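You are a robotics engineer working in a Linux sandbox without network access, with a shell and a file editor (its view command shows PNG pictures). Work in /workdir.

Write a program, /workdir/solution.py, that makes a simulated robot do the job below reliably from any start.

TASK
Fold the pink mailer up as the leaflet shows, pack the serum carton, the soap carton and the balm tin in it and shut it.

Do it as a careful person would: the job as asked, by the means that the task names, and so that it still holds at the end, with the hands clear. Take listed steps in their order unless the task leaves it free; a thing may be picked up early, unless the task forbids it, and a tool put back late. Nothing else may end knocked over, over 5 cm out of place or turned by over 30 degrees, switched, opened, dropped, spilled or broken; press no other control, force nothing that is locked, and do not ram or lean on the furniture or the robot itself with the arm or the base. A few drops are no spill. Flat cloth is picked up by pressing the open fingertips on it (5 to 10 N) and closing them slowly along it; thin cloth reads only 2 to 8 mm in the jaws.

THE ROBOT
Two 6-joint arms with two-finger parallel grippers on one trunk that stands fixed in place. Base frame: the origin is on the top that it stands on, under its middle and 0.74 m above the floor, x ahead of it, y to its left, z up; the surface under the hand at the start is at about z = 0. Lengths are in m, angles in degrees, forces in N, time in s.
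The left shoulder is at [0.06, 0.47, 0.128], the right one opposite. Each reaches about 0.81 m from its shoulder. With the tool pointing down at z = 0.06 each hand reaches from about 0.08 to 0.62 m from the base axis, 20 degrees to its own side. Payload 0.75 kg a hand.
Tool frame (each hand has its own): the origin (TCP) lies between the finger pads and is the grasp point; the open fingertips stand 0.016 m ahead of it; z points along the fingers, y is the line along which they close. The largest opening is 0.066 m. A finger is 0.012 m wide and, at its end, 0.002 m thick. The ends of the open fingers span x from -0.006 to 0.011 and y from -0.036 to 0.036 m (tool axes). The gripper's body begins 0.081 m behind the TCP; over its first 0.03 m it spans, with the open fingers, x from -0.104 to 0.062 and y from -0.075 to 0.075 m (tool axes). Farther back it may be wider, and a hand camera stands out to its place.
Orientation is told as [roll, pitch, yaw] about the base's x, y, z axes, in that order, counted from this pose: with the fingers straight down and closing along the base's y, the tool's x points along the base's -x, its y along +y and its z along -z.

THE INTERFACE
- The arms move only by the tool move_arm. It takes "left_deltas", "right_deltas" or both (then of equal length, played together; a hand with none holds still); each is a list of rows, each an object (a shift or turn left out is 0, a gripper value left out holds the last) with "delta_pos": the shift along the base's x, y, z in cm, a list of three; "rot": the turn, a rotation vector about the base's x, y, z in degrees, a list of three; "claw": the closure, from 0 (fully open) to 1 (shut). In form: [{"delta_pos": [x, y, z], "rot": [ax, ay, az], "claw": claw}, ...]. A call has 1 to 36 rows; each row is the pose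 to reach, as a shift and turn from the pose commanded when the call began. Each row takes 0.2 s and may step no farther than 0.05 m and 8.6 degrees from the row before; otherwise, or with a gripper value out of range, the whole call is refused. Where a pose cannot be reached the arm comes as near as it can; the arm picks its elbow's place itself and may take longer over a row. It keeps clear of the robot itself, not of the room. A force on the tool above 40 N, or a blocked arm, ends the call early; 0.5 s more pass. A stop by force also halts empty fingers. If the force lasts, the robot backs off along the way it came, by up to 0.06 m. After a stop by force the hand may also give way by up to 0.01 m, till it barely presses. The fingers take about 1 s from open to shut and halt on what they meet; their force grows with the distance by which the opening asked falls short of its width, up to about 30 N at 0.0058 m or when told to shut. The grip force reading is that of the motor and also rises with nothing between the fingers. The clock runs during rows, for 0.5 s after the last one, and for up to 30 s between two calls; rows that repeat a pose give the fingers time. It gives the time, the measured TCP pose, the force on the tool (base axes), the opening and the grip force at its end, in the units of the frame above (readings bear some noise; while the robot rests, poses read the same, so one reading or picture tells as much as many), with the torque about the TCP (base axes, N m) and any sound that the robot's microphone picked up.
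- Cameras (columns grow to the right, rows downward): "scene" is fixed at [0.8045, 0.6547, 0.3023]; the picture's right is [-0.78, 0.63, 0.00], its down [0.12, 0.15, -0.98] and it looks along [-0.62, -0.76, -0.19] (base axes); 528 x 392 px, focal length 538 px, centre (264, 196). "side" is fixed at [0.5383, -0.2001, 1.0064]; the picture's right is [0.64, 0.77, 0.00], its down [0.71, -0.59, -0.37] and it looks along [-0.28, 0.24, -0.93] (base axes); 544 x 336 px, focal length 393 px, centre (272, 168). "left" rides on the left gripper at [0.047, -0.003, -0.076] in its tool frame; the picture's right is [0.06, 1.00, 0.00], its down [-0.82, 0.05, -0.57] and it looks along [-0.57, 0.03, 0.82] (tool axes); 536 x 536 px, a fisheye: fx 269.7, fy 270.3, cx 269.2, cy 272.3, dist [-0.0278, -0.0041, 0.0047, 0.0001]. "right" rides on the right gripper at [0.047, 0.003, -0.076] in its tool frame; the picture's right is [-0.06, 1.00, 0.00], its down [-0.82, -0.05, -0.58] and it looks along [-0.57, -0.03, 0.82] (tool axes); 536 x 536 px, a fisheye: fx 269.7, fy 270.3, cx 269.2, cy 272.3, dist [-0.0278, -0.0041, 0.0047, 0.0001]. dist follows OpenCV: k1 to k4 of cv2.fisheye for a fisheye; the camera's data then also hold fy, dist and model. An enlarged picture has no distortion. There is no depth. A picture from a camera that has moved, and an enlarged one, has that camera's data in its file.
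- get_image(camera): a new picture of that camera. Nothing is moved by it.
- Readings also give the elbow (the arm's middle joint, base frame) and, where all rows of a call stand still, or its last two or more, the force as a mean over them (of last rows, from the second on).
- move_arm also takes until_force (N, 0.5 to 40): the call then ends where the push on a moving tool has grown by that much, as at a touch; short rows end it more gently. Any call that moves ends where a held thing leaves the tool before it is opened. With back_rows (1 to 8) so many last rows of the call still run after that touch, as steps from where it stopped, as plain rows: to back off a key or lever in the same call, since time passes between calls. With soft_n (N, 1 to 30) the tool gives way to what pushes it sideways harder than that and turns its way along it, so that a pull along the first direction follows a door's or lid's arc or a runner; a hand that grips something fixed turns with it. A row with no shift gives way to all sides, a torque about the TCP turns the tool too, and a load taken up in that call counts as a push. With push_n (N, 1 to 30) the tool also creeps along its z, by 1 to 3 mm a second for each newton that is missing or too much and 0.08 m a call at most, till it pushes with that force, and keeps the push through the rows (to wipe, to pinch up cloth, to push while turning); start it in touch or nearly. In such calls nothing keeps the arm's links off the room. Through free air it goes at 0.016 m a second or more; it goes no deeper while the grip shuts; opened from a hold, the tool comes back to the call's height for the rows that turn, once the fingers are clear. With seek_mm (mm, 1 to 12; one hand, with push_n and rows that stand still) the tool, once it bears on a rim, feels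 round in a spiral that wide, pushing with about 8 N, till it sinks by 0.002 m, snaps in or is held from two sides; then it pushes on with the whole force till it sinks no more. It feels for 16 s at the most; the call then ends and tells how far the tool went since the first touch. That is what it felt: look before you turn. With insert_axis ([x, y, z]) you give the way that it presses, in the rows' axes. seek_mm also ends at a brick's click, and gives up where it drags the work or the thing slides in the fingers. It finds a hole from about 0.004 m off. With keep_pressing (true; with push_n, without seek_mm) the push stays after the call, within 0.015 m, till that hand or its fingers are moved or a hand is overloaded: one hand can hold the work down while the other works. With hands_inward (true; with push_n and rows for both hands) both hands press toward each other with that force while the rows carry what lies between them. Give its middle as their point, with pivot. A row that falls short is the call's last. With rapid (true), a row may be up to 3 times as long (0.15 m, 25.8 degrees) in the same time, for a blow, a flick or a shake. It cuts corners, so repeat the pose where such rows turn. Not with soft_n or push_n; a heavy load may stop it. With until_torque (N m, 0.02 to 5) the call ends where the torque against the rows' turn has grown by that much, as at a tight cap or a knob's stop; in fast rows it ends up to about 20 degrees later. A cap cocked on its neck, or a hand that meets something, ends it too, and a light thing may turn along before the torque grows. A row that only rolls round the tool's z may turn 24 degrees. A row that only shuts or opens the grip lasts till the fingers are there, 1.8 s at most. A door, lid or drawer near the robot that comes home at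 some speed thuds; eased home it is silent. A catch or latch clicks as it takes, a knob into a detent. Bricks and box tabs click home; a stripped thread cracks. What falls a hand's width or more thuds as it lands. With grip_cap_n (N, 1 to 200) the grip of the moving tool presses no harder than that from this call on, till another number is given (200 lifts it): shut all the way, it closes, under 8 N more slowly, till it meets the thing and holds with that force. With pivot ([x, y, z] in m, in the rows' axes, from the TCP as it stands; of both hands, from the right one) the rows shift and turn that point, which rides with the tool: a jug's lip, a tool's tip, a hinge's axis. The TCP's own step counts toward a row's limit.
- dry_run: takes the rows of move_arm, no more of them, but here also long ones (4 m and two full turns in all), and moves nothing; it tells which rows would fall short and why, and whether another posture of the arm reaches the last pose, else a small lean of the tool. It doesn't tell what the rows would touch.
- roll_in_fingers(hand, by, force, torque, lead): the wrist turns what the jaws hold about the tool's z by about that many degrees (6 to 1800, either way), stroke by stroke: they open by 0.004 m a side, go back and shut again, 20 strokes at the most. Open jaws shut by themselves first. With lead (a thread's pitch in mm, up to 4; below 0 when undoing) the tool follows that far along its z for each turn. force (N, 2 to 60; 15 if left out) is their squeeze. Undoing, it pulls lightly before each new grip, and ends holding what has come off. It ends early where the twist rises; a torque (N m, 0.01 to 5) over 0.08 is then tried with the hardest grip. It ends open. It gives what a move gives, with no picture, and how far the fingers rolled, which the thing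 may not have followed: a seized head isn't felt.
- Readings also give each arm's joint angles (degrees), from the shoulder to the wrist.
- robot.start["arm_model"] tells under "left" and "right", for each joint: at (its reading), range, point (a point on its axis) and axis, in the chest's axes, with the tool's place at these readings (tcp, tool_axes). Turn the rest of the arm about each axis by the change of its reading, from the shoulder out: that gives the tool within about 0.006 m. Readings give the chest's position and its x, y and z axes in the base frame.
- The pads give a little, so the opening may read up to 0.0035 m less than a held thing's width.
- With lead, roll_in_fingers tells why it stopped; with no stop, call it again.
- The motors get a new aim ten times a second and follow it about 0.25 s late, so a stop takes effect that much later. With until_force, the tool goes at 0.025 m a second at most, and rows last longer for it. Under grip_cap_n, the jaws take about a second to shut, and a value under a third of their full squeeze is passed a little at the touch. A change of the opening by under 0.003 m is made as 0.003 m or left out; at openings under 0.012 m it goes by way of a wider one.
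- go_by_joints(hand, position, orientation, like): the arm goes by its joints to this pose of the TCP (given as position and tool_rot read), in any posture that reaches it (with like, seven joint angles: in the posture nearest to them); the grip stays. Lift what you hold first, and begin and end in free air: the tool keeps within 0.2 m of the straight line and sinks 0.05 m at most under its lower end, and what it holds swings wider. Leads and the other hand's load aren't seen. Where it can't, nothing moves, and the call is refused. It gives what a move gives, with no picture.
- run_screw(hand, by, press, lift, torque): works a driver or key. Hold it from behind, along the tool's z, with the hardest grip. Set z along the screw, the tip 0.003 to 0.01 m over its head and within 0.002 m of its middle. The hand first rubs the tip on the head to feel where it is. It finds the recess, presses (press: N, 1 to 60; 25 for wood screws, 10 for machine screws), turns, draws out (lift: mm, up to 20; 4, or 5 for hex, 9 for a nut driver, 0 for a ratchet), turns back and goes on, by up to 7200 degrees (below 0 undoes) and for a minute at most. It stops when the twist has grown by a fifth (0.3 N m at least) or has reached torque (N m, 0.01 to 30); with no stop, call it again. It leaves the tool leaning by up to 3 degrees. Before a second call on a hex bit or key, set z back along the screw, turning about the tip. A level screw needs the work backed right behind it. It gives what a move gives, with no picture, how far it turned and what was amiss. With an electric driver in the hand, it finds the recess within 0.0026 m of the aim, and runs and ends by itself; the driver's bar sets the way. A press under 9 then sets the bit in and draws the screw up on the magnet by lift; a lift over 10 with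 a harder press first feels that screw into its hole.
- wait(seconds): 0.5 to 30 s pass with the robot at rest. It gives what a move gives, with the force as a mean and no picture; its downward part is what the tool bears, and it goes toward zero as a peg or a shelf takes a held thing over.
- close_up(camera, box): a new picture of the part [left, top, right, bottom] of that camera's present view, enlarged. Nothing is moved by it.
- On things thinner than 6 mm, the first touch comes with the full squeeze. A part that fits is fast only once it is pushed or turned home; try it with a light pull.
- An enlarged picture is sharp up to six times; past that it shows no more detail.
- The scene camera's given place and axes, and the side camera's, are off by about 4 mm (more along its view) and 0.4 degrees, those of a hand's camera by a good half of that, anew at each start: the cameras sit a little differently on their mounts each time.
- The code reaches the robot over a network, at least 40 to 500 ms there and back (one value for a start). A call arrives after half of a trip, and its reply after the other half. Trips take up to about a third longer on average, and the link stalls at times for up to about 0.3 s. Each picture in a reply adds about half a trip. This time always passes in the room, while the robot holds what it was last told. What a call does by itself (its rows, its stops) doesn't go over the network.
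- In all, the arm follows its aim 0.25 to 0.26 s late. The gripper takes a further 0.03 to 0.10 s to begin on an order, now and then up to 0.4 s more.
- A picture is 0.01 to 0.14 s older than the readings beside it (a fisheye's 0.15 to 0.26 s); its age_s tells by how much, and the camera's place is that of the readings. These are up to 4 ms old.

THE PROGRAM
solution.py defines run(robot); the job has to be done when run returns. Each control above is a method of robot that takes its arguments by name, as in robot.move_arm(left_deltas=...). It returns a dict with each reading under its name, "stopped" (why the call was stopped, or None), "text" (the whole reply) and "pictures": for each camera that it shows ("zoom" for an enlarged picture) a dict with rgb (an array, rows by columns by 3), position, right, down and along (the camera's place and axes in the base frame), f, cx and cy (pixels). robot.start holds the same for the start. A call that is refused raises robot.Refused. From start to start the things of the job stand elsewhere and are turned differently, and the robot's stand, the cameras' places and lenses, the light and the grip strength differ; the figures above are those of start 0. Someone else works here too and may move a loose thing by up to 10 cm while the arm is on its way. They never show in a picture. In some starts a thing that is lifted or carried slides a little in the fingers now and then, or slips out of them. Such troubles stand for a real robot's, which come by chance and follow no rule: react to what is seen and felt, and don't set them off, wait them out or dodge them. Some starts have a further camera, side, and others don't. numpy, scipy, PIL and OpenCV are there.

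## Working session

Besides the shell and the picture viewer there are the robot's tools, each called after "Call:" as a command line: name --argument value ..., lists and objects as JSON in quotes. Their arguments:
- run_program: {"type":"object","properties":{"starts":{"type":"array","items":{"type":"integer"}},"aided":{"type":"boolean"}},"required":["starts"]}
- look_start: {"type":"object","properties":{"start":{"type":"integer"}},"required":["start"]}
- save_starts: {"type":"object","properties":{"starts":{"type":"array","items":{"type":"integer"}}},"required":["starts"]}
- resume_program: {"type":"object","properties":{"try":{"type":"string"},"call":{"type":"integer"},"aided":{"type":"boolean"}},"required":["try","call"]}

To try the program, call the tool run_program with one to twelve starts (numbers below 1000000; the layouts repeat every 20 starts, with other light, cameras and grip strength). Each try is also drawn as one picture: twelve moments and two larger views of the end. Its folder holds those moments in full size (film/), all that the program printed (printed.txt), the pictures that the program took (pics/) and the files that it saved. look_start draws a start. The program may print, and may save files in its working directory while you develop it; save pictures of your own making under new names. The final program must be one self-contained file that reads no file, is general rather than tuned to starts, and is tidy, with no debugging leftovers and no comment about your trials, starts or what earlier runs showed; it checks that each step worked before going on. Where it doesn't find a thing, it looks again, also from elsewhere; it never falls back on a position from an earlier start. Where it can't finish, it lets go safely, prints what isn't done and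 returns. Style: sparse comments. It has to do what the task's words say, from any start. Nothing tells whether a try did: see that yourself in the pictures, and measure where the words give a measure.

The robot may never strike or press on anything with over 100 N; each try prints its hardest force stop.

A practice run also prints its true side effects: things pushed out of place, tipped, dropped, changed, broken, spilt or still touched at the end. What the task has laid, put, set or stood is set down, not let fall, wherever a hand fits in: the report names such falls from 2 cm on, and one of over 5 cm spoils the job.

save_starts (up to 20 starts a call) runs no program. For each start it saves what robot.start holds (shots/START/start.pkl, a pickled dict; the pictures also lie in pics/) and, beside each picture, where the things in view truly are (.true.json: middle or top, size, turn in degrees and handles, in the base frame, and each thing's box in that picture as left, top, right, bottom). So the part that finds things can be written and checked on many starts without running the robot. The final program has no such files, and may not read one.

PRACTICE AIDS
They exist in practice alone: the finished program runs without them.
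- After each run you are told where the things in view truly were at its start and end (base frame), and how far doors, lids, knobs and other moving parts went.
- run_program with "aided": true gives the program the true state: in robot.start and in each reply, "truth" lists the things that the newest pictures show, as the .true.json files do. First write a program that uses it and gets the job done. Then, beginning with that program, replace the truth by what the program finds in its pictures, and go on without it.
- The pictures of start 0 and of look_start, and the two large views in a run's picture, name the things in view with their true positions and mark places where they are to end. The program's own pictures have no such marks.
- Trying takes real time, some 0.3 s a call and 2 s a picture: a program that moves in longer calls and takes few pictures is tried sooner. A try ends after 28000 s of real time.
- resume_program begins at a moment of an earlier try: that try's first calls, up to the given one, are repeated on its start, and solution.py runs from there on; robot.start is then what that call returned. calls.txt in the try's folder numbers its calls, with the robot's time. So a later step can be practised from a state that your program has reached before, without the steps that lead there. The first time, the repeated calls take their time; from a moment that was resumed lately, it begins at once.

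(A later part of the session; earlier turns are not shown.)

Call:
run_program --starts '[1,3,7,8,10,12]' --aided true

```text
start 1: the program ran to its end; ended at 569 s after 337 calls; force stops 0; side effects: none; picture: runs/061_start1/film.png
truly, at the start (base frame, m): pink mailer middle [0.293, -0.135, 0.002], turned 83.0 degrees; serum carton middle [0.199, 0.258, 0.024], turned 79.0 degrees; pink mailer inside top [0.289, -0.134, 0.003], turned 83.0 degrees; soap carton middle [0.268, 0.245, 0.02], turned 72.0 degrees; balm tin middle [0.338, 0.22, 0.02], turned 76.0 degrees; pink mailer right front ear middle [0.396, -0.026, 0.002], turned to -0.0 degrees (shut 90.0, open 0.0); pink mailer right outer wall middle [0.31, -0.007, 0.002], turned to -0.0 degrees (shut 90.0, open 0.0); pink mailer right wall top middle [0.314, 0.027, 0.002], turned to 0.0 degrees (shut 90.0, open 0.0); pink mailer front wall middle [0.382, -0.146, 0.002], turned to 0.0 degrees (shut 90.0, open 0.0); pink mailer right inner wall middle [0.318, 0.06, 0.002], turned to 0.0 degrees (shut 90.0, open 0.0); pink mailer right back ear middle [0.221, -0.003, 0.002], turned to 0.0 degrees (shut 90.0, open 0.0); pink mailer back wall middle [0.204, -0.123, 0.002], turned to -0.0 degrees (shut 90.0, open 0.0); pink mailer left front ear middle [0.365, -0.266, 0.002], turned to -0.0 degrees (shut 90.0, open 0.0); pink mailer left outer wall middle [0.276, -0.263, 0.002], turned to -0.0 degrees (shut 90.0, open 0.0); pink mailer right lid wing middle [0.13, -0.003, 0.002], turned to 0.0 degrees (shut 90.0, open 0.0); pink mailer lid middle [0.117, -0.112, 0.002], turned to -0.0 degrees (shut 90.0, open 0.0)
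truly, at the end (base frame, m): pink mailer middle [0.282, -0.124, 0.002], turned 87.0 degrees; serum carton middle [0.199, 0.258, 0.024], turned 79.0 degrees; pink mailer inside top [0.278, -0.123, 0.003], turned 87.0 degrees; soap carton middle [0.268, 0.245, 0.02], turned 72.0 degrees; balm tin middle [0.338, 0.22, 0.02], turned 76.0 degrees; pink mailer left wall top middle [0.273, -0.286, 0.002], turned to -0.0 degrees (shut 90.0, open 0.0); pink mailer left inner wall middle [0.271, -0.319, 0.002], turned to -0.0 degrees (shut 90.0, open 0.0); pink mailer left front ear middle [0.364, -0.249, 0.002], turned to 0.0 degrees (shut 90.0, open 0.0); pink mailer left outer wall middle [0.275, -0.252, 0.002], turned to 0.0 degrees (shut 90.0, open 0.0); pink mailer left back ear middle [0.187, -0.24, 0.002], turned to 0.0 degrees (shut 90.0, open 0.0); pink mailer front wall middle [0.371, -0.128, 0.002], turned to 0.1 degrees (shut 90.0, open 0.0); order board middle [0.269, 0.241, 0.005], turned 76.0 degrees; pink mailer back wall middle [0.193, -0.119, 0.002], turned to 0.0 degrees (shut 90.0, open 0.0); pink mailer left lid wing middle [0.098, -0.223, 0.002], turned to 0.1 degrees (shut 90.0, open 0.0); pink mailer lid middle [0.105, -0.114, 0.002], turned to -0.0 degrees (shut 90.0, open 0.0); pink mailer right front ear middle [0.377, -0.007, 0.002], turned to 0.0 degrees (shut 90.0, open 0.0)
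truly, parts that move: pink mailer right front ear turns from 90 (shut) to 0 (open) degrees: -0 at the start, -0 to -0 on the way, 0 at the end; pink mailer right outer wall turns from 90 (shut) to 0 (open) degrees: -0 at the start, -0 to 0.1 on the way, 0 at the end; pink mailer right wall top turns from 90 (shut) to 0 (open) degrees: 0 at the start, 0 to 0 on the way, -0 at the end; pink mailer front wall turns from 90 (shut) to 0 (open) degrees: 0 at the start, 0 to 0.5 on the way, 0.1 at the end; pink mailer right inner wall turns from 90 (shut) to 0 (open) degrees: 0 at the start, 0 to 0 on the way, 0 at the end; pink mailer right back ear turns from 90 (shut) to 0 (open) degrees: 0 at the start, 0 to 0.1 on the way, 0.1 at the end; pink mailer back wall turns from 90 (shut) to 0 (open) degrees: -0 at the start, -0 to -0 on the way, 0 at the end; pink mailer left front ear turns from 90 (shut) to 0 (open) degrees: -0 at the start, -0 to -0 on the way, 0 at the end
calibrated 15 [ 289.9 -137.8   -7.5] 1.14
STUCK in lift_front it did not take

start 3: the program ran to its end; ended at 247 s after 150 calls; force stops 0; side effects: mailer is still touched; picture: runs/061_start3/film.png
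truly, at the start (base frame, m): pink mailer middle [0.247, -0.126, 0.002], turned 105.0 degrees; serum carton middle [0.191, 0.237, 0.024], turned 98.0 degrees; pink mailer inside top [0.243, -0.127, 0.003], turned 105.0 degrees; soap carton middle [0.26, 0.247, 0.02], turned 91.0 degrees; balm tin middle [0.335, 0.245, 0.02], turned 95.0 degrees; pink mailer right front ear middle [0.302, 0.014, 0.002], turned to -0.0 degrees (shut 90.0, open 0.0); pink mailer front wall middle [0.334, -0.103, 0.002], turned to 0.0 degrees (shut 90.0, open 0.0); order board middle [0.263, 0.243, 0.005], turned 95.0 degrees; pink mailer right outer wall middle [0.215, -0.001, 0.002], turned to -0.0 degrees (shut 90.0, open 0.0); pink mailer right wall top middle [0.206, 0.032, 0.002], turned to 0.0 degrees (shut 90.0, open 0.0); pink mailer right inner wall middle [0.198, 0.064, 0.002], turned to 0.0 degrees (shut 90.0, open 0.0); pink mailer left front ear middle [0.363, -0.221, 0.002], turned to -0.0 degrees (shut 90.0, open 0.0); pink mailer right back ear middle [0.131, -0.031, 0.002], turned to 0.0 degrees (shut 90.0, open 0.0); pink mailer back wall middle [0.16, -0.148, 0.002], turned to -0.0 degrees (shut 90.0, open 0.0); pink mailer left outer wall middle [0.28, -0.251, 0.002], turned to -0.0 degrees (shut 90.0, open 0.0); pink mailer left wall top middle [0.288, -0.283, 0.002], turned to 0.0 degrees (shut 90.0, open 0.0)
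truly, at the end (base frame, m): pink mailer middle [0.275, -0.124, 0.002], turned 99.0 degrees; serum carton middle [0.191, 0.237, 0.024], turned 98.0 degrees; pink mailer inside top [0.271, -0.125, 0.003], turned 99.0 degrees; soap carton middle [0.26, 0.247, 0.02], turned 91.0 degrees; balm tin middle [0.335, 0.245, 0.02], turned 95.0 degrees; pink mailer back wall middle [0.186, -0.138, 0.002], turned to 0.0 degrees (shut 90.0, open 0.0); pink mailer front wall middle [0.363, -0.111, 0.002], turned to 0.0 degrees (shut 90.0, open 0.0); pink mailer left outer wall middle [0.295, -0.252, 0.002], turned to 0.1 degrees (shut 90.0, open 0.0); pink mailer left back ear middle [0.206, -0.257, 0.002], turned to 0.0 degrees (shut 90.0, open 0.0); pink mailer right outer wall middle [0.256, 0.003, 0.002], turned to 0.0 degrees (shut 90.0, open 0.0); pink mailer right back ear middle [0.17, -0.018, 0.002], turned to 0.0 degrees (shut 90.0, open 0.0); pink mailer left wall top middle [0.3, -0.285, 0.002], turned to -0.0 degrees (shut 90.0, open 0.0); pink mailer lid middle [0.1, -0.151, 0.002], turned to -0.0 degrees (shut 90.0, open 0.0); pink mailer left front ear middle [0.381, -0.231, 0.002], turned to 0.0 degrees (shut 90.0, open 0.0); pink mailer right front ear middle [0.344, 0.009, 0.002], turned to 0.0 degrees (shut 90.0, open 0.0); pink mailer right wall top middle [0.25, 0.037, 0.002], turned to -0.0 degrees (shut 90.0, open 0.0)
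truly, parts that move: pink mailer right front ear turns from 90 (shut) to 0 (open) degrees: -0 at the start, -0 to -0 on the way, 0 at the end; pink mailer front wall turns from 90 (shut) to 0 (open) degrees: 0 at the start, 0 to 0.2 on the way, 0 at the end; pink mailer right outer wall turns from 90 (shut) to 0 (open) degrees: -0 at the start, -0 to -0 on the way, 0 at the end; pink mailer right wall top turns from 90 (shut) to 0 (open) degrees: 0 at the start, 0 to 0 on the way, -0 at the end; pink mailer right inner wall turns from 90 (shut) to 0 (open) degrees: 0 at the start, 0 to 0 on the way, 0 at the end; pink mailer left front ear turns from 90 (shut) to 0 (open) degrees: -0 at the start, -0 to -0 on the way, 0 at the end; pink mailer right back ear turns from 90 (shut) to 0 (open) degrees: 0 at the start, 0 to 0 on the way, 0 at the end; pink mailer back wall turns from 90 (shut) to 0 (open) degrees: -0 at the start, -0 to -0 on the way, 0 at the end
calibrated 15 [ 247.6 -129.3   14.1] 0.6
STUCK in lift_front it did not take

start 7: the program ran to its end; ended at 558 s after 270 calls; force stops 0; side effects: mailer left back ear is still touched; mailer left front ear is still touched; picture: runs/061_start7/film.png
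truly, at the start (base frame, m): pink mailer middle [0.25, -0.119, 0.002], turned 95.0 degrees; serum carton middle [0.215, 0.195, 0.024], turned 114.0 degrees; pink mailer inside top [0.246, -0.119, 0.003], turned 95.0 degrees; soap carton middle [0.278, 0.225, 0.02], turned 107.0 degrees; balm tin middle [0.35, 0.244, 0.02], turned 111.0 degrees; pink mailer right outer wall middle [0.239, 0.009, 0.002], turned to -0.0 degrees (shut 90.0, open 0.0); pink mailer right front ear middle [0.327, 0.009, 0.002], turned to -0.0 degrees (shut 90.0, open 0.0); pink mailer right wall top middle [0.236, 0.043, 0.002], turned to 0.0 degrees (shut 90.0, open 0.0); pink mailer front wall middle [0.339, -0.111, 0.002], turned to 0.0 degrees (shut 90.0, open 0.0); pink mailer right inner wall middle [0.233, 0.076, 0.002], turned to 0.0 degrees (shut 90.0, open 0.0); pink mailer right back ear middle [0.152, -0.006, 0.002], turned to 0.0 degrees (shut 90.0, open 0.0); pink mailer back wall middle [0.161, -0.127, 0.002], turned to -0.0 degrees (shut 90.0, open 0.0); pink mailer left front ear middle [0.349, -0.232, 0.002], turned to -0.0 degrees (shut 90.0, open 0.0); pink mailer left outer wall middle [0.262, -0.248, 0.002], turned to -0.0 degrees (shut 90.0, open 0.0); pink mailer right lid wing middle [0.063, -0.026, 0.002], turned to 0.0 degrees (shut 90.0, open 0.0); order board middle [0.282, 0.222, 0.005], turned 111.0 degrees
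truly, at the end (base frame, m): pink mailer middle [0.342, -0.114, 0.006], turned 94.0 degrees; serum carton middle [0.215, 0.195, 0.024], turned 114.0 degrees; pink mailer inside top [0.338, -0.115, 0.008], turned 94.0 degrees; soap carton middle [0.278, 0.225, 0.02], turned 107.0 degrees; balm tin middle [0.35, 0.244, 0.02], turned 111.0 degrees; pink mailer left back ear middle [0.268, -0.216, 0.041], turned to 89.1 degrees (shut 90.0, open 0.0); pink mailer right wall top middle [0.339, -0.02, 0.068], turned to 81.5 degrees (shut 90.0, open 0.0); pink mailer right inner wall middle [0.338, -0.023, 0.039], turned to 97.8 degrees (shut 90.0, open 0.0); pink mailer right outer wall middle [0.337, -0.016, 0.037], turned to 89.6 degrees (shut 90.0, open 0.0); pink mailer right front ear middle [0.372, -0.017, 0.035], turned to 89.5 degrees (shut 90.0, open 0.0); pink mailer left lid wing middle [0.175, -0.237, 0.034], turned to 0.2 degrees (shut 90.0, open 0.0); pink mailer left outer wall middle [0.352, -0.243, 0.006], turned to 2.0 degrees (shut 90.0, open 0.0); pink mailer back wall middle [0.254, -0.121, 0.017], turned to 8.7 degrees (shut 90.0, open 0.0); pink mailer left wall top middle [0.354, -0.277, 0.007], turned to 0.0 degrees (shut 90.0, open 0.0); pink mailer left front ear middle [0.385, -0.205, 0.033], turned to 94.2 degrees (shut 90.0, open 0.0); pink mailer right back ear middle [0.254, -0.026, 0.042], turned to 89.8 degrees (shut 90.0, open 0.0)
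truly, parts that move: pink mailer right outer wall turns from 90 (shut) to 0 (open) degrees: -0 at the start, -0.1 to 90.6 on the way, 89.6 at the end; pink mailer right front ear turns from 90 (shut) to 0 (open) degrees: -0 at the start, -78.5 to 172 on the way, 89.5 at the end; pink mailer right wall top turns from 90 (shut) to 0 (open) degrees: 0 at the start, 0 to 98.3 on the way, 81.5 at the end; pink mailer front wall turns from 90 (shut) to 0 (open) degrees: 0 at the start, 0 to 161.1 on the way, 87 at the end; pink mailer right inner wall turns from 90 (shut) to 0 (open) degrees: 0 at the start, 0 to 100.4 on the way, 97.8 at the end; pink mailer right back ear turns from 90 (shut) to 0 (open) degrees: 0 at the start, 0 to 172 on the way, 89.8 at the end; pink mailer back wall turns from 90 (shut) to 0 (open) degrees: -0 at the start, -0 to 8.9 on the way, 8.7 at the end; pink mailer left front ear turns from 90 (shut) to 0 (open) degrees: -0 at the start, -78.5 to 172 on the way, 94.2 at the end
calibrated 14 [ 254.3 -118.6    5.2] 0.72
Starting this step anew: close_side the left hand cannot reach [348. -24. 104.] [ 60.  57.  17.  -0. 106.  90.]
STUCK in close_side_left the left hand cannot reach [346. -22. 128.] [ 61.  58.  11.  -4. 111.  62.]

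start 8: the program ran to its end; ended at 539 s after 347 calls; force stops 0; side effects: none; picture: runs/061_start8/film.png
truly, at the start (base frame, m): pink mailer middle [0.251, -0.116, 0.002], turned 67.0 degrees; serum carton middle [0.201, 0.237, 0.024], turned 94.0 degrees; pink mailer inside top [0.247, -0.114, 0.003], turned 67.0 degrees; soap carton middle [0.271, 0.243, 0.02], turned 87.0 degrees; balm tin middle [0.345, 0.236, 0.02], turned 91.0 degrees; order board middle [0.273, 0.239, 0.005], turned 91.0 degrees; pink mailer right outer wall middle [0.3, 0.003, 0.002], turned to -0.0 degrees (shut 90.0, open 0.0); pink mailer right wall top middle [0.313, 0.035, 0.002], turned to 0.0 degrees (shut 90.0, open 0.0); pink mailer right front ear middle [0.379, -0.038, 0.002], turned to -0.0 degrees (shut 90.0, open 0.0); pink mailer front wall middle [0.333, -0.15, 0.002], turned to 0.0 degrees (shut 90.0, open 0.0); pink mailer right back ear middle [0.216, 0.03, 0.002], turned to 0.0 degrees (shut 90.0, open 0.0); pink mailer back wall middle [0.168, -0.081, 0.002], turned to -0.0 degrees (shut 90.0, open 0.0); pink mailer right inner wall middle [0.326, 0.065, 0.002], turned to 0.0 degrees (shut 90.0, open 0.0); pink mailer right lid wing middle [0.128, 0.054, 0.002], turned to 0.0 degrees (shut 90.0, open 0.0); pink mailer left outer wall middle [0.201, -0.235, 0.002], turned to -0.0 degrees (shut 90.0, open 0.0); pink mailer lid middle [0.087, -0.048, 0.002], turned to -0.0 degrees (shut 90.0, open 0.0)
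truly, at the end (base frame, m): pink mailer middle [0.277, -0.126, 0.002], turned 79.0 degrees; serum carton middle [0.201, 0.237, 0.024], turned 94.0 degrees; pink mailer inside top [0.273, -0.126, 0.003], turned 79.0 degrees; soap carton middle [0.271, 0.243, 0.02], turned 87.0 degrees; balm tin middle [0.345, 0.236, 0.02], turned 91.0 degrees; pink mailer left front ear middle [0.341, -0.262, 0.003], turned to 0.0 degrees (shut 90.0, open 0.0); pink mailer left wall top middle [0.246, -0.286, 0.002], turned to 0.0 degrees (shut 90.0, open 0.0); pink mailer left outer wall middle [0.253, -0.253, 0.002], turned to 0.0 degrees (shut 90.0, open 0.0); pink mailer left inner wall middle [0.24, -0.319, 0.002], turned to 0.0 degrees (shut 90.0, open 0.0); pink mailer front wall middle [0.365, -0.143, 0.003], turned to 2.7 degrees (shut 90.0, open 0.0); pink mailer left back ear middle [0.168, -0.229, 0.002], turned to 0.0 degrees (shut 90.0, open 0.0); order board middle [0.273, 0.239, 0.005], turned 91.0 degrees; pink mailer back wall middle [0.189, -0.11, 0.002], turned to 0.0 degrees (shut 90.0, open 0.0); pink mailer left lid wing middle [0.081, -0.201, 0.002], turned to 0.0 degrees (shut 90.0, open 0.0); pink mailer right front ear middle [0.386, -0.024, 0.003], turned to 0.0 degrees (shut 90.0, open 0.0); pink mailer right outer wall middle [0.301, 0.0, 0.002], turned to 0.0 degrees (shut 90.0, open 0.0)
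truly, parts that move: pink mailer right outer wall turns from 90 (shut) to 0 (open) degrees: -0 at the start, -0 to 0.2 on the way, 0 at the end; pink mailer right wall top turns from 90 (shut) to 0 (open) degrees: 0 at the start, 0 to 0 on the way, -0 at the end; pink mailer right front ear turns from 90 (shut) to 0 (open) degrees: -0 at the start, -0 to -0 on the way, 0 at the end; pink mailer front wall turns from 90 (shut) to 0 (open) degrees: 0 at the start, 0 to 2.7 on the way, 2.7 at the end; pink mailer right back ear turns from 90 (shut) to 0 (open) degrees: 0 at the start, 0 to 0 on the way, 0 at the end; pink mailer back wall turns from 90 (shut) to 0 (open) degrees: -0 at the start, -0 to -0 on the way, 0 at the end; pink mailer right inner wall turns from 90 (shut) to 0 (open) degrees: 0 at the start, 0 to 0 on the way, -0 at the end; pink mailer right lid wing turns from 90 (shut) to 0 (open) degrees: 0 at the start, 0 to 0 on the way, 0 at the end
calibrated 15 [ 250.6 -114.8  -22.8] 0.98
STUCK in lift_front it did not take

start 10: the program ran to its end; ended at 652 s after 348 calls; force stops 1, the hardest at 47 N; side effects: mailer is still touched; picture: runs/061_start10/film.png
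truly, at the start (base frame, m): pink mailer middle [0.253, -0.12, 0.002], turned 67.0 degrees; serum carton middle [0.202, 0.244, 0.024], turned 92.0 degrees; pink mailer inside top [0.249, -0.119, 0.003], turned 67.0 degrees; soap carton middle [0.272, 0.246, 0.02], turned 85.0 degrees; balm tin middle [0.346, 0.237, 0.02], turned 89.0 degrees; order board middle [0.274, 0.242, 0.005], turned 89.0 degrees; pink mailer right outer wall middle [0.304, -0.002, 0.002], turned to -0.0 degrees (shut 90.0, open 0.0); pink mailer right wall top middle [0.317, 0.029, 0.002], turned to 0.0 degrees (shut 90.0, open 0.0); pink mailer right back ear middle [0.22, 0.026, 0.002], turned to 0.0 degrees (shut 90.0, open 0.0); pink mailer right front ear middle [0.382, -0.043, 0.002], turned to -0.0 degrees (shut 90.0, open 0.0); pink mailer right inner wall middle [0.33, 0.06, 0.002], turned to 0.0 degrees (shut 90.0, open 0.0); pink mailer back wall middle [0.171, -0.085, 0.002], turned to -0.0 degrees (shut 90.0, open 0.0); pink mailer front wall middle [0.335, -0.155, 0.002], turned to 0.0 degrees (shut 90.0, open 0.0); pink mailer right lid wing middle [0.132, 0.05, 0.002], turned to 0.0 degrees (shut 90.0, open 0.0); pink mailer lid middle [0.09, -0.051, 0.002], turned to -0.0 degrees (shut 90.0, open 0.0); pink mailer left outer wall middle [0.203, -0.239, 0.002], turned to -0.0 degrees (shut 90.0, open 0.0)
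truly, at the end (base frame, m): pink mailer middle [0.28, -0.127, 0.002], turned 76.0 degrees; serum carton middle [0.202, 0.244, 0.024], turned 92.0 degrees; pink mailer inside top [0.276, -0.126, 0.003], turned 76.0 degrees; soap carton middle [0.272, 0.246, 0.02], turned 85.0 degrees; balm tin middle [0.346, 0.237, 0.02], turned 89.0 degrees; pink mailer front wall middle [0.339, -0.142, 0.032], turned to 85.4 degrees (shut 90.0, open 0.0); pink mailer left front ear middle [0.291, -0.228, 0.033], turned to 89.1 degrees (shut 90.0, open 0.0); pink mailer back wall middle [0.192, -0.106, 0.002], turned to 0.0 degrees (shut 90.0, open 0.0); pink mailer left outer wall middle [0.249, -0.252, 0.002], turned to 0.2 degrees (shut 90.0, open 0.0); pink mailer left back ear middle [0.172, -0.197, 0.028], turned to 92.8 degrees (shut 90.0, open 0.0); pink mailer right back ear middle [0.216, -0.015, 0.028], turned to 93.1 degrees (shut 90.0, open 0.0); pink mailer left wall top middle [0.241, -0.285, 0.002], turned to 0.0 degrees (shut 90.0, open 0.0); pink mailer right outer wall middle [0.31, -0.002, 0.002], turned to 0.6 degrees (shut 90.0, open 0.0); pink mailer right front ear middle [0.384, -0.036, 0.029], turned to -44.7 degrees (shut 90.0, open 0.0); pink mailer left inner wall middle [0.233, -0.318, 0.002], turned to -0.0 degrees (shut 90.0, open 0.0); pink mailer right wall top middle [0.318, 0.031, 0.002], turned to -0.1 degrees (shut 90.0, open 0.0)
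truly, parts that move: pink mailer right outer wall turns from 90 (shut) to 0 (open) degrees: -0 at the start, -0 to 0.7 on the way, 0.6 at the end; pink mailer right wall top turns from 90 (shut) to 0 (open) degrees: 0 at the start, -0.1 to 0 on the way, -0.1 at the end; pink mailer right back ear turns from 90 (shut) to 0 (open) degrees: 0 at the start, 0 to 172 on the way, 93.1 at the end; pink mailer right front ear turns from 90 (shut) to 0 (open) degrees: -0 at the start, -78.8 to -0 on the way, -44.7 at the end; pink mailer right inner wall turns from 90 (shut) to 0 (open) degrees: 0 at the start, 0 to 0 on the way, -0 at the end; pink mailer back wall turns from 90 (shut) to 0 (open) degrees: -0 at the start, -0 to -0 on the way, 0 at the end; pink mailer front wall turns from 90 (shut) to 0 (open) degrees: 0 at the start, 0 to 161.2 on the way, 85.4 at the end; pink mailer right lid wing turns from 90 (shut) to 0 (open) degrees: 0 at the start, 0 to 0.2 on the way, 0.2 at the end
calibrated 15 [ 252.1 -118.3  -23.2] 0.75
Starting this step anew: fold_front_ear the left hand cannot reach [389. -32. 104.] [ 44.  64.  11.  37. 105.  10.]
STUCK in fold_front_ear_left stopped in row 5 (right hand): the force on the tool passed its limit at 47 N (the readings are from after the stop); the commanded pose is now the measured one

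start 12: the program ran to its end; ended at 760 s after 448 calls; force stops 0; side effects: none; picture: runs/061_start12/film.png
truly, at the start (base frame, m): pink mailer middle [0.264, -0.121, 0.002], turned 105.0 degrees; serum carton middle [0.19, 0.219, 0.024], turned 109.0 degrees; pink mailer inside top [0.26, -0.122, 0.003], turned 105.0 degrees; soap carton middle [0.256, 0.242, 0.02], turned 102.0 degrees; balm tin middle [0.33, 0.255, 0.02], turned 106.0 degrees; pink mailer right outer wall middle [0.23, 0.003, 0.002], turned to -0.0 degrees (shut 90.0, open 0.0); pink mailer front wall middle [0.35, -0.098, 0.002], turned to 0.0 degrees (shut 90.0, open 0.0); pink mailer right front ear middle [0.317, 0.019, 0.002], turned to -0.0 degrees (shut 90.0, open 0.0); pink mailer right wall top middle [0.221, 0.036, 0.002], turned to 0.0 degrees (shut 90.0, open 0.0); pink mailer back wall middle [0.177, -0.145, 0.002], turned to -0.0 degrees (shut 90.0, open 0.0); pink mailer right back ear middle [0.147, -0.027, 0.002], turned to 0.0 degrees (shut 90.0, open 0.0); order board middle [0.259, 0.239, 0.005], turned 106.0 degrees; pink mailer right inner wall middle [0.212, 0.068, 0.002], turned to 0.0 degrees (shut 90.0, open 0.0); pink mailer left front ear middle [0.38, -0.215, 0.002], turned to -0.0 degrees (shut 90.0, open 0.0); pink mailer left outer wall middle [0.297, -0.246, 0.002], turned to -0.0 degrees (shut 90.0, open 0.0); pink mailer left back ear middle [0.21, -0.261, 0.002], turned to 0.0 degrees (shut 90.0, open 0.0)
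truly, at the end (base frame, m): pink mailer middle [0.41, -0.101, 0.002], turned 104.0 degrees; serum carton middle [0.19, 0.219, 0.024], turned 109.0 degrees; pink mailer inside top [0.406, -0.102, 0.003], turned 104.0 degrees; soap carton middle [0.256, 0.242, 0.02], turned 102.0 degrees; balm tin middle [0.33, 0.255, 0.02], turned 106.0 degrees; pink mailer right wall top middle [0.386, -0.009, 0.063], turned to 90.0 degrees (shut 90.0, open 0.0); pink mailer right inner wall middle [0.387, -0.013, 0.033], turned to 89.4 degrees (shut 90.0, open 0.0); pink mailer right outer wall middle [0.385, -0.006, 0.032], turned to 89.5 degrees (shut 90.0, open 0.0); pink mailer right back ear middle [0.301, -0.031, 0.028], turned to 89.6 degrees (shut 90.0, open 0.0); pink mailer right front ear middle [0.419, -0.001, 0.032], turned to 89.5 degrees (shut 90.0, open 0.0); pink mailer back wall middle [0.323, -0.123, 0.002], turned to 0.6 degrees (shut 90.0, open 0.0); pink mailer front wall middle [0.468, -0.086, 0.032], turned to 87.3 degrees (shut 90.0, open 0.0); pink mailer left back ear middle [0.348, -0.215, 0.028], turned to 90.6 degrees (shut 90.0, open 0.0); pink mailer right lid wing middle [0.21, -0.039, 0.002], turned to 0.1 degrees (shut 90.0, open 0.0); pink mailer left wall top middle [0.45, -0.259, 0.002], turned to 0.0 degrees (shut 90.0, open 0.0); pink mailer left inner wall middle [0.458, -0.291, 0.002], turned to -0.0 degrees (shut 90.0, open 0.0)
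truly, parts that move: pink mailer right outer wall turns from 90 (shut) to 0 (open) degrees: -0 at the start, -0.1 to 90.7 on the way, 89.5 at the end; pink mailer front wall turns from 90 (shut) to 0 (open) degrees: 0 at the start, 0 to 161.2 on the way, 87.3 at the end; pink mailer right front ear turns from 90 (shut) to 0 (open) degrees: -0 at the start, -78.7 to 172 on the way, 89.5 at the end; pink mailer right wall top turns from 90 (shut) to 0 (open) degrees: 0 at the start, -0.6 to 90.7 on the way, 90 at the end; pink mailer back wall turns from 90 (shut) to 0 (open) degrees: -0 at the start, -0 to 8.6 on the way, 0.6 at the end; pink mailer right back ear turns from 90 (shut) to 0 (open) degrees: 0 at the start, 0 to 172 on the way, 89.6 at the end; pink mailer right inner wall turns from 90 (shut) to 0 (open) degrees: 0 at the start, 0 to 110.4 on the way, 89.4 at the end; pink mailer left front ear turns from 90 (shut) to 0 (open) degrees: -0 at the start, -78.7 to 172 on the way, 94.5 at the end
calibrated 15 [ 266.5 -120.8   15.6] 0.75
Starting this step anew: lift_side the left hand cannot reach [349. -19.  89.] [ 57.  59.  18.   8. 107. 149.]
STUCK in lift_side_right the left hand cannot reach [343. -19. 104.] [ 57.  61.  11.  10. 112. 164.]
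```

```bash
cd /workdir; ./tr "'061_start3',35,200" | grep -v "settle" | cut -c1-220 | head -75
```

```text
35 calibrate:532 |L [301 399 201] d[0.5 -0.9 0.6] F[1 -1 0] P[0 0 0] w66.0
37 see:860 |R [26 -165 160] d[1.3 -0.1 0.3] F[0 -1 1] P[0 0 0] w66.0
39    see [ 247.6 -129.3   14.1] 
41 square:869 |L [180 499 201] d[0.4 -1.3 1.2] F[1 -1 -1] P[0 0 0] w66.0
42 square/pin/land:590 |R [7 0 138] d[-0.6 -0.2 0.3] F[-2 -2 -1] P[0 0 0] w66.0
43 square/pin/land:591 |R [9 0 11] d[0.6 0.3 0.9] F[1 0 1] P[0 0 0] w66.0
45 square/pin/land:593 |R [8 1 4] d[-0. 0.6 1.7] F[-1 2 14] P[0 0 -3] w66.0
46 square/pin:602 |R [8 1 3] d[-0. -0.1 -0. ] F[0 0 10] P[0 0 -8] w66.0
47 square/drag:609 |R [33 -4 3] d[-6.1 3.6 -0.4] F[-6 -1 13] P[1 0 -8] w66.0 M[20. 3.5 -3.7]
48 square/drag:611 |R [8 1 3] d[0.3 0.2 0.1] F[-2 -1 0] P[0 0 0] w66.0 M[-8.4 2.5 6. ]
49 square/see/rise:580 |R [8 2 133] d[-0. 1. -2.1] F[-1 0 -1] P[0 0 0] w66.0 M[-8.4 2.5 6. ]
50 square/see:860 |R [25 -165 161] d[-0.1 0. 0.5] F[2 1 1] P[0 0 0] w66.0 M[-8.4 2.6 6. ]
52    see [ 270.6 -125.4   10. ] 
54 square:869 |L [121 511 203] d[1. -1. 2.9] F[0 0 -1] P[0 0 0] w66.0
55 square/pin/land:590 |R [7 0 138] d[-1.3 -0.2 0.3] F[-1 -2 -2] P[0 0 0] w66.0
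56 square/pin/land:591 |R [9 0 11] d[1.5 0.1 1. ] F[0 0 1] P[0 0 0] w66.0
58 square/pin/land:593 |R [7 0 3] d[-0.9 0.3 0.6] F[1 1 12] P[0 0 -3] w66.0
59 square/pin:602 |R [7 0 3] d[0. 0. -0.] F[0 0 11] P[0 0 -8] w66.0
60 square/drag:609 |R [10 0 3] d[-5.1 4.2 0.1] F[-5 0 14] P[1 -1 -8] w66.0
61 square/drag:611 |R [6 1 3] d[-0.6 0.6 0.2] F[-1 -2 1] P[0 0 0] w66.0 M[-5.4 2.1 5.4]
62 square/see/rise:580 |R [8 0 133] d[1.1 0.1 -1.7] F[0 0 -1] P[0 0 0] w66.0 M[-5.4 2.1 5.4]
63 square/see:860 |R [25 -164 160] d[-0.3 1.4 -0.2] F[2 1 1] P[0 0 0] w66.0 M[-5.4 2.1 5.4]
65    see [ 273.6 -125.9    9.4] 
67 square:869 |L [113 514 204] d[1.2 -0.7 3.5] F[0 0 0] P[0 0 0] w66.0
68 square/pin/land:590 |R [8 0 139] d[-0.3 -0.3 0.6] F[-1 -1 0] P[0 0 0] w66.0
69 square/pin/land:591 |R [9 1 11] d[0.9 1. 0.9] F[1 1 1] P[0 0 0] w66.0
72 square/pin/land:593 |R [8 0 3] d[-0.2 0.4 1.2] F[0 0 12] P[0 0 -3] w65.6
73 square/pin:602 |R [8 0 3] d[0. 0. 0.] F[1 0 11] P[0 0 -8] w65.6
74 square/drag:609 |R [10 -1 3] d[-2.7 2.2 -0.1] F[-2 2 8] P[1 -1 -8] w65.5 M[3. -0.4 -0.5]
75 square/drag:611 |R [8 0 4] d[0.4 -0.3 0.5] F[-1 -2 0] P[0 0 0] w66.0 M[-2.2 1.7 5. ]
76 square/see/rise:580 |R [10 0 134] d[1.9 -0.3 -1.2] F[0 0 -1] P[0 0 0] w66.0 M[-2.2 1.7 5. ]
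77 square/see:860 |R [24 -165 160] d[-0.5 0. 0.3] F[3 0 0] P[0 0 0] w66.0 M[-2.2 1.7 5. ]
79    see [ 276.8 -126.3    9. ] 
81 lift_front/hold/pin/land:590 |L [-16 -21 135] d[1.6 0.9 0.4] F[0 5 0] P[0 0 0] w0.0
82 lift_front/hold/pin/land:591 |L [-16 -22 12] d[1.7 -0.2 1. ] F[0 0 1] P[0 0 0] w0.0
85 lift_front/hold/pin/land:593 |L [-18 -22 5] d[0.2 0.2 1.4] F[-1 3 7] P[0 0 -3] w0.0
86 lift_front/hold/pin:602 |L [-17 -22 4] d[0.4 0.2 -0.2] F[-1 -1 29] P[0 0 -24] w0.0
87 lift_front/hold/see:860 |R [25 -164 160] d[-0.4 0.7 0.2] F[-2 -1 1] P[0 0 0] w66.0
89    see [ 276.8 -126.3    9. ] 
91 lift_front/lift/land:590 |R [97 -29 85] d[0.4 -0.5 0.8] F[-3 -2 -1] P[0 0 0] w54.1
92 lift_front/lift/land:591 |R [98 -28 12] d[1.4 -0.3 0.8] F[0 0 0] P[0 0 0] w54.1
95 lift_front/lift/land:593 |R [97 -29 4] d[0.8 -0.9 1.2] F[0 -1 11] P[0 0 -3] w53.4
96 lift_front/lift:621 |R [97 -28 4] d[0. 0. 0.2] F[2 0 3] P[0 0 0] w54.1
97 lift_front/lift:622 |R [98 -28 3] d[1.9 0.1 -0.5] F[4 1 2] P[0 0 0] w42.7
98 lift_front/lift:586 |L [-17 -22 4] d[0.3 -0.3 -0.1] F[-9 2 33] P[6 0 -24] w0.0 |R [98 -28 3] d[1.3 0.2 -0.9] F[9 0 7] P[-9 0 -1] w43.5
99 lift_front/lift:586 |L [-18 -22 4] d[0.2 -0.3 -0.1] F[-4 -1 30] P[4 0 -24] w0.0 |R [62 -26 33] d[-10.9 2.1 -17.2] F[3 2 0] P[-5 0 -7] w42.0
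100 lift_front/lift:586 |L [-18 -22 4] d[0.3 -0.1 -0.2] F[-1 -1 30] P[0 0 -24] w0.0 |R [85 -28 61] d[-0.7 0.1 -0.3] F[-2 -1 -1] P[0 0 0] w42.0
101 lift_front/see/rise:580 |R [86 -29 133] d[-0. -0.5 -1.9] F[0 1 -1] P[0 0 0] w42.0
102 lift_front/see:860 |R [26 -164 161] d[0.8 0.7 0.5] F[3 1 1] P[0 0 0] w64.6
104    see [ 276.6 -126.5    8.6] 
106 lift_front/lift/land:590 |R [96 -29 84] d[-0.2 -1.2 0.6] F[-2 -3 0] P[0 0 0] w55.6
107 lift_front/lift/land:591 |R [98 -28 11] d[1.1 0.2 0.6] F[1 0 1] P[0 0 0] w55.6
110 lift_front/lift/land:593 |R [97 -27 4] d[0.1 0.6 1.2] F[0 0 9] P[0 0 -3] w55.1
111 lift_front/lift:621 |R [97 -28 4] d[0.6 0.5 0.3] F[0 0 1] P[0 0 0] w55.6
112 lift_front/lift:622 |R [99 -28 4] d[2.5 0. 0.1] F[2 0 0] P[0 0 0] w42.3
113 lift_front/lift:586 |L [-17 -22 4] d[0.2 -0.4 -0. ] F[-8 1 33] P[6 0 -24] w0.0 |R [98 -28 3] d[1.8 0.1 -0.6] F[9 -1 5] P[-9 0 -1] w43.2
114 lift_front/lift:586 |L [-18 -22 4] d[-0.2 -0.5 -0.1] F[-3 -1 29] P[4 0 -24] w0.0 |R [62 -25 34] d[-10.9 2.6 -16. ] F[2 2 -1] P[-5 0 -7] w41.7
115 lift_front/lift:586 |L [-17 -22 4] d[-0. -0.3 -0.2] F[0 1 28] P[0 0 -24] w0.0 |R [85 -29 62] d[-0.9 -1. 0.2] F[-3 -1 0] P[0 0 0] w41.7
116 lift_front/see/rise:580 |R [86 -29 132] d[-0. -0.9 -3.1] F[0 1 -1] P[0 0 0] w41.7
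117 lift_front/see:860 |R [26 -164 161] d[0.9 1. 0.9] F[2 1 0] P[0 0 0] w64.6
119    see [ 276.6 -127.1    8.6] 
121 lift_front/lift/land:590 |R [97 -29 84] d[-0. -1.1 0.4] F[-2 -2 -1] P[0 0 0] w55.6
122 lift_front/lift/land:591 |R [97 -28 12] d[0.8 0. 1.5] F[1 0 1] P[0 0 0] w55.6
125 lift_front/lift/land:593 |R [96 -28 4] d[-0.4 -0.2 0.9] F[1 0 11] P[0 0 -3] w55.4
126 lift_front/lift:621 |R [97 -28 4] d[0.4 0.2 0. ] F[0 -1 4] P[0 0 0] w55.6
127 lift_front/lift:622 |R [99 -28 4] d[2.2 0.1 -0.3] F[3 1 0] P[0 0 0] w42.2
128 lift_front/lift:586 |L [-18 -22 4] d[-0.3 -0.6 0. ] F[-8 0 32] P[6 0 -24] w0.0 |R [98 -27 3] d[1.4 0.5 -0.9] F[9 -1 5] P[-9 0 -1] w43.3
129 lift_front/lift:586 |L [-18 -22 4] d[-0.9 -0.7 -0. ] F[-5 -1 32] P[4 0 -24] w0.0 |R [61 -26 33] d[-11.1 2. -16.8] F[3 2 0] P[-5 0 -7] w41.7
130 lift_front/lift:586 |L [-18 -22 4] d[-0.8 -0.5 -0. ] F[0 -3 30] P[0 0 -24] w0.0 |R [85 -29 61] d[-0.8 -0.9 -0.8] F[-3 -2 1] P[0 0 0] w41.7
131 lift_front/see/rise:580 |R [86 -30 133] d[0.2 -1.5 -2.2] F[0 0 -1] P[0 0 0] w41.7
132 lift_front/see:860 |R [26 -164 161] d[0.8 0.8 0.9] F[3 0 0] P[0 0 0] w66.0
134    see [ 276.2 -127.3    8.3] 
136 lift_front/lift/land:590 |R [96 -29 84] d[-0.5 -0.8 0.7] F[-2 -2 0] P[0 0 0] w53.0
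137 lift_front/lift/land:591 |R [97 -26 12] d[0.6 2. 1.7] F[0 1 2] P[0 0 0] w53.0
140 lift_front/lift/land:593 |R [96 -28 4] d[-0.5 0.1 0.9] F[-1 -1 10] P[0 0 -3] w52.4
```

```bash
cd /workdir; for s in 1 7 8 10 12; do echo S$s; ./tr "'061_start$s',35,900,only='lift'" | grep -v "settle\|rise\|/pin\|see:" | grep "lift:621\|lift:622\|lift:586\|land:593\| see " | sed -e 's/|L [^|]*|R/|R/' | awk 'NR%1==0' | cut -c1-130 | grep -v "P\[0 0 0\] w4[12].[0-9]$" | head -22; done
```

```text
S1
90    see [ 279.9 -128.3   -4.4] 
96 lift_front/lift/land:593 |R [96 -27 4] d[-1.1 0.9 1.2] F[-1 -1 12] P[0 0 -3] w53.7
97 lift_front/lift:621 |R [96 -27 4] d[-0.8 1.1 -0.1] F[-1 1 5] P[0 0 0] w54.1
99 lift_front/lift:586 |R [99 -28 3] d[2.1 -0.1 -1. ] F[10 2 8] P[-9 0 -1] w42.8
100 lift_front/lift:586 |R [61 -27 35] d[-11.7 1. -15.4] F[1 2 -1] P[-5 0 -7] w41.8
105    see [ 279.7 -128.3   -4.7] 
153    see [ 277.7 -127.9   -4.2] 
157 lift_front/lift/land:593 |R [97 -29 3] d[0.5 -0.6 0.7] F[0 -1 11] P[0 0 -3] w53.4
158 lift_front/lift:621 |R [97 -27 4] d[0.1 1.3 0.2] F[0 1 4] P[0 0 0] w54.1
160 lift_front/lift:586 |R [98 -28 3] d[1.9 0.5 -0.5] F[10 0 5] P[-9 0 -1] w43.2
161 lift_front/lift:586 |R [61 -28 35] d[-11.8 0.3 -15.5] F[1 3 -1] P[-5 0 -7] w41.8
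166    see [ 277.1 -128.1   -4.6] 
219    see [ 279.7 -127.1   -3.7] 
225 lift_front/lift/land:593 |R [96 -28 4] d[-0.6 -0. 1. ] F[0 -2 11] P[0 0 -3] w53.4
226 lift_front/lift:621 |R [97 -26 5] d[0.9 1.9 0.7] F[1 0 1] P[0 0 0] w54.1
228 lift_front/lift:586 |R [98 -26 3] d[1.5 1.8 -0.9] F[10 0 5] P[-9 0 -1] w43.2
229 lift_front/lift:586 |R [60 -27 33] d[-12.8 1.1 -16.6] F[2 2 0] P[-5 0 -7] w41.8
234    see [ 278.5 -127.9   -4.4] 
282    see [ 279.5 -127.1   -3.9] 
288 lift_front/lift/land:593 |R [97 -28 4] d[0.1 0.5 1.2] F[-2 -3 11] P[0 0 -3] w53.4
289 lift_front/lift:621 |R [97 -27 4] d[0.5 0.8 -0. ] F[0 0 1] P[0 0 0] w54.1
291 lift_front/lift:586 |R [99 -29 3] d[2. -1.2 -1.2] F[8 -1 8] P[-9 0 -1] w42.8
S7
59    see [ 272.6 -123.5    4.6] 
65 lift_front/lift/land:593 |R [95 -26 4] d[-1.1 1.6 1.6] F[-1 0 11] P[0 0 -3] w53.5
66 lift_front/lift:621 |R [97 -26 5] d[0.2 1.6 1.1] F[0 -1 1] P[0 0 0] w54.0
68 lift_front/lift:586 |R [99 -30 3] d[2.7 -1.5 -0.9] F[9 -1 6] P[-9 0 -1] w43.0
69 lift_front/lift:586 |R [61 -24 35] d[-11.9 3.9 -15.5] F[3 2 0] P[-5 0 -7] w41.9 front=5
74    see [ 272.6 -123.7    4.5] 
80 lift_front/lift/land:593 |R [97 -29 4] d[0.5 -1.2 1.4] F[0 -1 11] P[0 0 -3] w55.3
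81 lift_front/lift:621 |R [97 -29 5] d[0.9 -0.5 0.8] F[0 0 0] P[0 0 0] w55.6
83 lift_front/lift:586 |R [98 -29 3] d[1.9 -0.9 -0.5] F[10 0 2] P[-9 0 -1] w43.0
84 lift_front/lift:586 |R [74 -32 39] d[1.1 -4.5 -10.9] F[8 1 1] P[-5 0 -7] w42.5 front=53
85 lift_front/lift:586 |R [85 -29 62] d[-1. -1.1 0.8] F[-2 -2 0] P[0 0 0] w41.6 front=24
89    see [ 272.6 -123.7    4.5] 
108    see [ 272.1 -123.2    4.6] 
113 lift_back_ear/lift/land:593 |R [-85 -128 2] d[-0.9 -1.2 -0.8] F[1 1 4] P[0 0 -3] w52.7
114 lift_back_ear/lift:621 |R [-84 -126 4] d[0.5 0.4 -0.1] F[0 0 3] P[0 0 0] w52.9
116 lift_back_ear/lift:586 |R [-84 -128 3] d[0. -1.8 -1. ] F[0 -8 4] P[0 7 -1] w43.0
117 lift_back_ear/lift:586 |R [-84 -108 46] d[0. -9.5 -3.8] F[-1 -11 9] P[0 3 -6] w43.2 baea-=52
118 lift_back_ear/lift:586 |R [-85 -110 62] d[-1.1 0.7 0.2] F[1 2 0] P[0 0 0] w41.9 baea-=24
122    see [ 271.8 -123.2    4.5] 
165    see [ 272.2 -122.3    4.4] 
171 lift_back_ear/lift/land:593 |L [-85 127 5] d[-0.8 0.2 1.9] F[0 2 9] P[0 0 -3] w54.2
172 lift_back_ear/lift:621 |L [-84 125 6] d[-0.1 -1.1 1.6] F[1 1 0] P[0 0 0] w54.2
S8
90    see [ 273.  -123.6  -14.4] 
96 lift_front/lift/land:593 |R [96 -28 4] d[-1. -0.5 1.2] F[1 0 9] P[0 0 -3] w53.8
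97 lift_front/lift:621 |R [97 -28 5] d[0.1 0.3 1.1] F[0 0 1] P[0 0 0] w54.0
99 lift_front/lift:586 |R [98 -29 4] d[1.6 -0.9 -0.1] F[8 -1 3] P[-9 0 -1] w43.2
100 lift_front/lift:586 |R [58 -28 37] d[-14.6 0.4 -12.8] F[3 3 -1] P[-5 0 -7] w42.0
105    see [ 273.  -123.6  -14.4] 
158    see [ 274.  -124.6  -13.7] 
162 lift_front/lift/land:593 |R [97 -28 4] d[0.7 0.5 1.1] F[1 0 9] P[0 0 -3] w54.8
163 lift_front/lift:621 |R [97 -28 6] d[0.3 -0.3 1.7] F[0 0 0] P[0 0 0] w55.0
165 lift_front/lift:586 |R [98 -29 3] d[1.7 -1.4 -0.5] F[10 0 4] P[-9 0 -1] w43.6
166 lift_front/lift:586 |R [60 -27 37] d[-12.2 1.2 -13.2] F[2 2 -1] P[-5 0 -7] w42.0
171    see [ 273.8 -124.4  -13.7] 
222    see [ 275.  -124.6  -12.7] 
228 lift_front/lift/land:593 |R [96 -28 4] d[-0.7 -0. 1.1] F[-1 0 10] P[0 0 -3] w53.8
229 lift_front/lift:621 |R [96 -29 4] d[-0.7 -0.5 0.2] F[1 0 1] P[0 0 0] w54.0
231 lift_front/lift:586 |R [98 -29 3] d[1.6 -0.7 -0.7] F[10 1 4] P[-9 0 -1] w43.3
232 lift_front/lift:586 |R [59 -28 36] d[-13.4 -0.2 -14.2] F[2 2 -1] P[-5 0 -7] w42.0
237    see [ 274.4 -125.   -13.3] 
289    see [ 278.  -125.2  -10.9] 
294 lift_front/lift/land:593 |R [96 -29 4] d[-0.5 -0.6 1.2] F[0 -1 10] P[0 0 -3] w53.2
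295 lift_front/lift:621 |R [96 -28 4] d[-0.4 0.2 0. ] F[-1 -1 2] P[0 0 0] w53.6
297 lift_front/lift:586 |R [99 -28 3] d[2.4 0.2 -0.6] F[8 -1 6] P[-9 0 -1] w42.6
S10
88    see [ 265.8 -122.1  -19.3] 
92 lift_front/lift/land:593 |R [97 -28 4] d[0.3 -0. 1.1] F[0 -1 11] P[0 0 -3] w55.1
93 lift_front/lift:621 |R [96 -27 5] d[-0.7 1. 0.6] F[-1 0 0] P[0 0 0] w55.4
95 lift_front/lift:586 |R [98 -27 3] d[1.7 0.7 -0.5] F[10 -1 6] P[-9 0 -1] w44.3
96 lift_front/lift:586 |R [60 -29 37] d[-12.4 -0.7 -13.1] F[1 1 -2] P[-5 0 -7] w42.5
101    see [ 265.4 -122.1  -19.5] 
148    see [ 280.6 -124.5  -13.5] 
154 lift_front/lift/land:593 |R [96 -28 4] d[-0.4 -0.1 1.3] F[0 -2 8] P[0 0 -3] w54.7
155 lift_front/lift:621 |R [97 -26 5] d[0.9 1.7 1.5] F[0 1 1] P[0 0 0] w55.1
157 lift_front/lift:586 |R [99 -28 4] d[2.2 -0.1 -0.1] F[10 -1 4] P[-9 0 -1] w43.9
158 lift_front/lift:586 |R [59 -28 37] d[-13.4 0.1 -12.9] F[0 1 -2] P[-5 0 -7] w42.1
163    see [ 280.6 -124.5  -13.5] 
212    see [ 281.4 -125.3  -12.9] 
216 lift_front/lift/land:593 |R [97 -28 4] d[0.9 0.5 1. ] F[0 -2 10] P[0 0 -3] w52.9
217 lift_front/lift:621 |R [97 -27 4] d[0.6 0.7 -0.2] F[0 -1 7] P[0 0 0] w53.3
219 lift_front/lift:586 |R [99 -28 3] d[2.2 0.4 -0.8] F[9 1 9] P[-9 0 -1] w43.9
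220 lift_front/lift:586 |R [83 -29 43] d[10.5 -1.1 -6.7] F[12 5 2] P[-5 0 -7] w44.3 front=41
221 lift_front/lift:586 |R [87 -28 62] d[1.1 0. 0.2] F[-1 -2 0] P[0 0 0] w42.1 front=16
225    see [ 280.8 -126.1  -13.2] 
245    see [ 280.7 -124.7  -13.5] 
249 lift_back_ear/lift/land:593 |R [-84 -126 4] d[0.1 0.1 1.4] F[-1 -3 18] P[0 0 -3] w54.4
250 lift_back_ear/lift:621 |R [-82 -126 4] d[1.8 1. 0.2] F[-1 -1 1] P[0 0 0] w54.0
S12
87    see [ 278.3 -128.5   12.5] 
91 lift_front/lift/land:593 |R [97 -28 4] d[0.4 0.4 1.4] F[0 0 11] P[0 0 -3] w53.4
92 lift_front/lift:621 |R [97 -28 4] d[0. 0.4 -0. ] F[0 0 0] P[0 0 0] w54.1
94 lift_front/lift:586 |R [98 -28 3] d[1.3 -0.2 -1. ] F[11 0 9] P[-9 0 -1] w43.2
95 lift_front/lift:586 |R [63 -27 33] d[-9.7 1. -17.4] F[3 1 -1] P[-5 0 -7] w41.9
100    see [ 278.3 -128.5   12.5] 
148    see [ 279.9 -130.1   11. ] 
152 lift_front/lift/land:593 |R [97 -28 4] d[-0. 0.1 1. ] F[-2 -1 11] P[0 0 -3] w54.1
153 lift_front/lift:621 |R [98 -27 5] d[1. 1.2 1.3] F[0 0 1] P[0 0 0] w54.7
155 lift_front/lift:586 |R [98 -27 4] d[1. 0.7 -0.4] F[8 -1 5] P[-9 0 -1] w42.6
156 lift_front/lift:586 |R [63 -27 33] d[-9.6 1.4 -17.2] F[3 3 0] P[-5 0 -7] w41.6
161    see [ 279.9 -130.1   11. ] 
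212    see [ 278.5 -130.1   10.7] 
218 lift_front/lift/land:593 |R [96 -28 4] d[-0.9 -0.4 1.2] F[-3 -1 10] P[0 0 -3] w53.4
219 lift_front/lift:621 |R [98 -28 5] d[1. -0.1 1. ] F[1 -1 1] P[0 0 0] w54.1
221 lift_front/lift:586 |R [98 -28 3] d[1.1 -0.4 -0.6] F[9 -2 4] P[-9 0 -1] w43.2
222 lift_front/lift:586 |R [62 -27 33] d[-10.8 1.1 -17.2] F[3 1 -1] P[-5 0 -7] w41.9
227    see [ 278.5 -130.1   10.7] 
233 lift_front/lift/land:593 |R [97 -28 4] d[0.6 0. 0.9] F[1 -1 10] P[0 0 -3] w53.8
234 lift_front/lift:621 |R [97 -28 4] d[0.4 0.1 -0.3] F[1 2 7] P[0 0 0] w53.8
236 lift_front/lift:586 |R [98 -28 3] d[1.3 -0.3 -1.1] F[11 0 8] P[-9 0 -1] w43.2
237 lift_front/lift:586 |R [77 -32 41] d[4.9 -4. -9.4] F[10 2 2] P[-5 0 -7] w43.2 front=48
```

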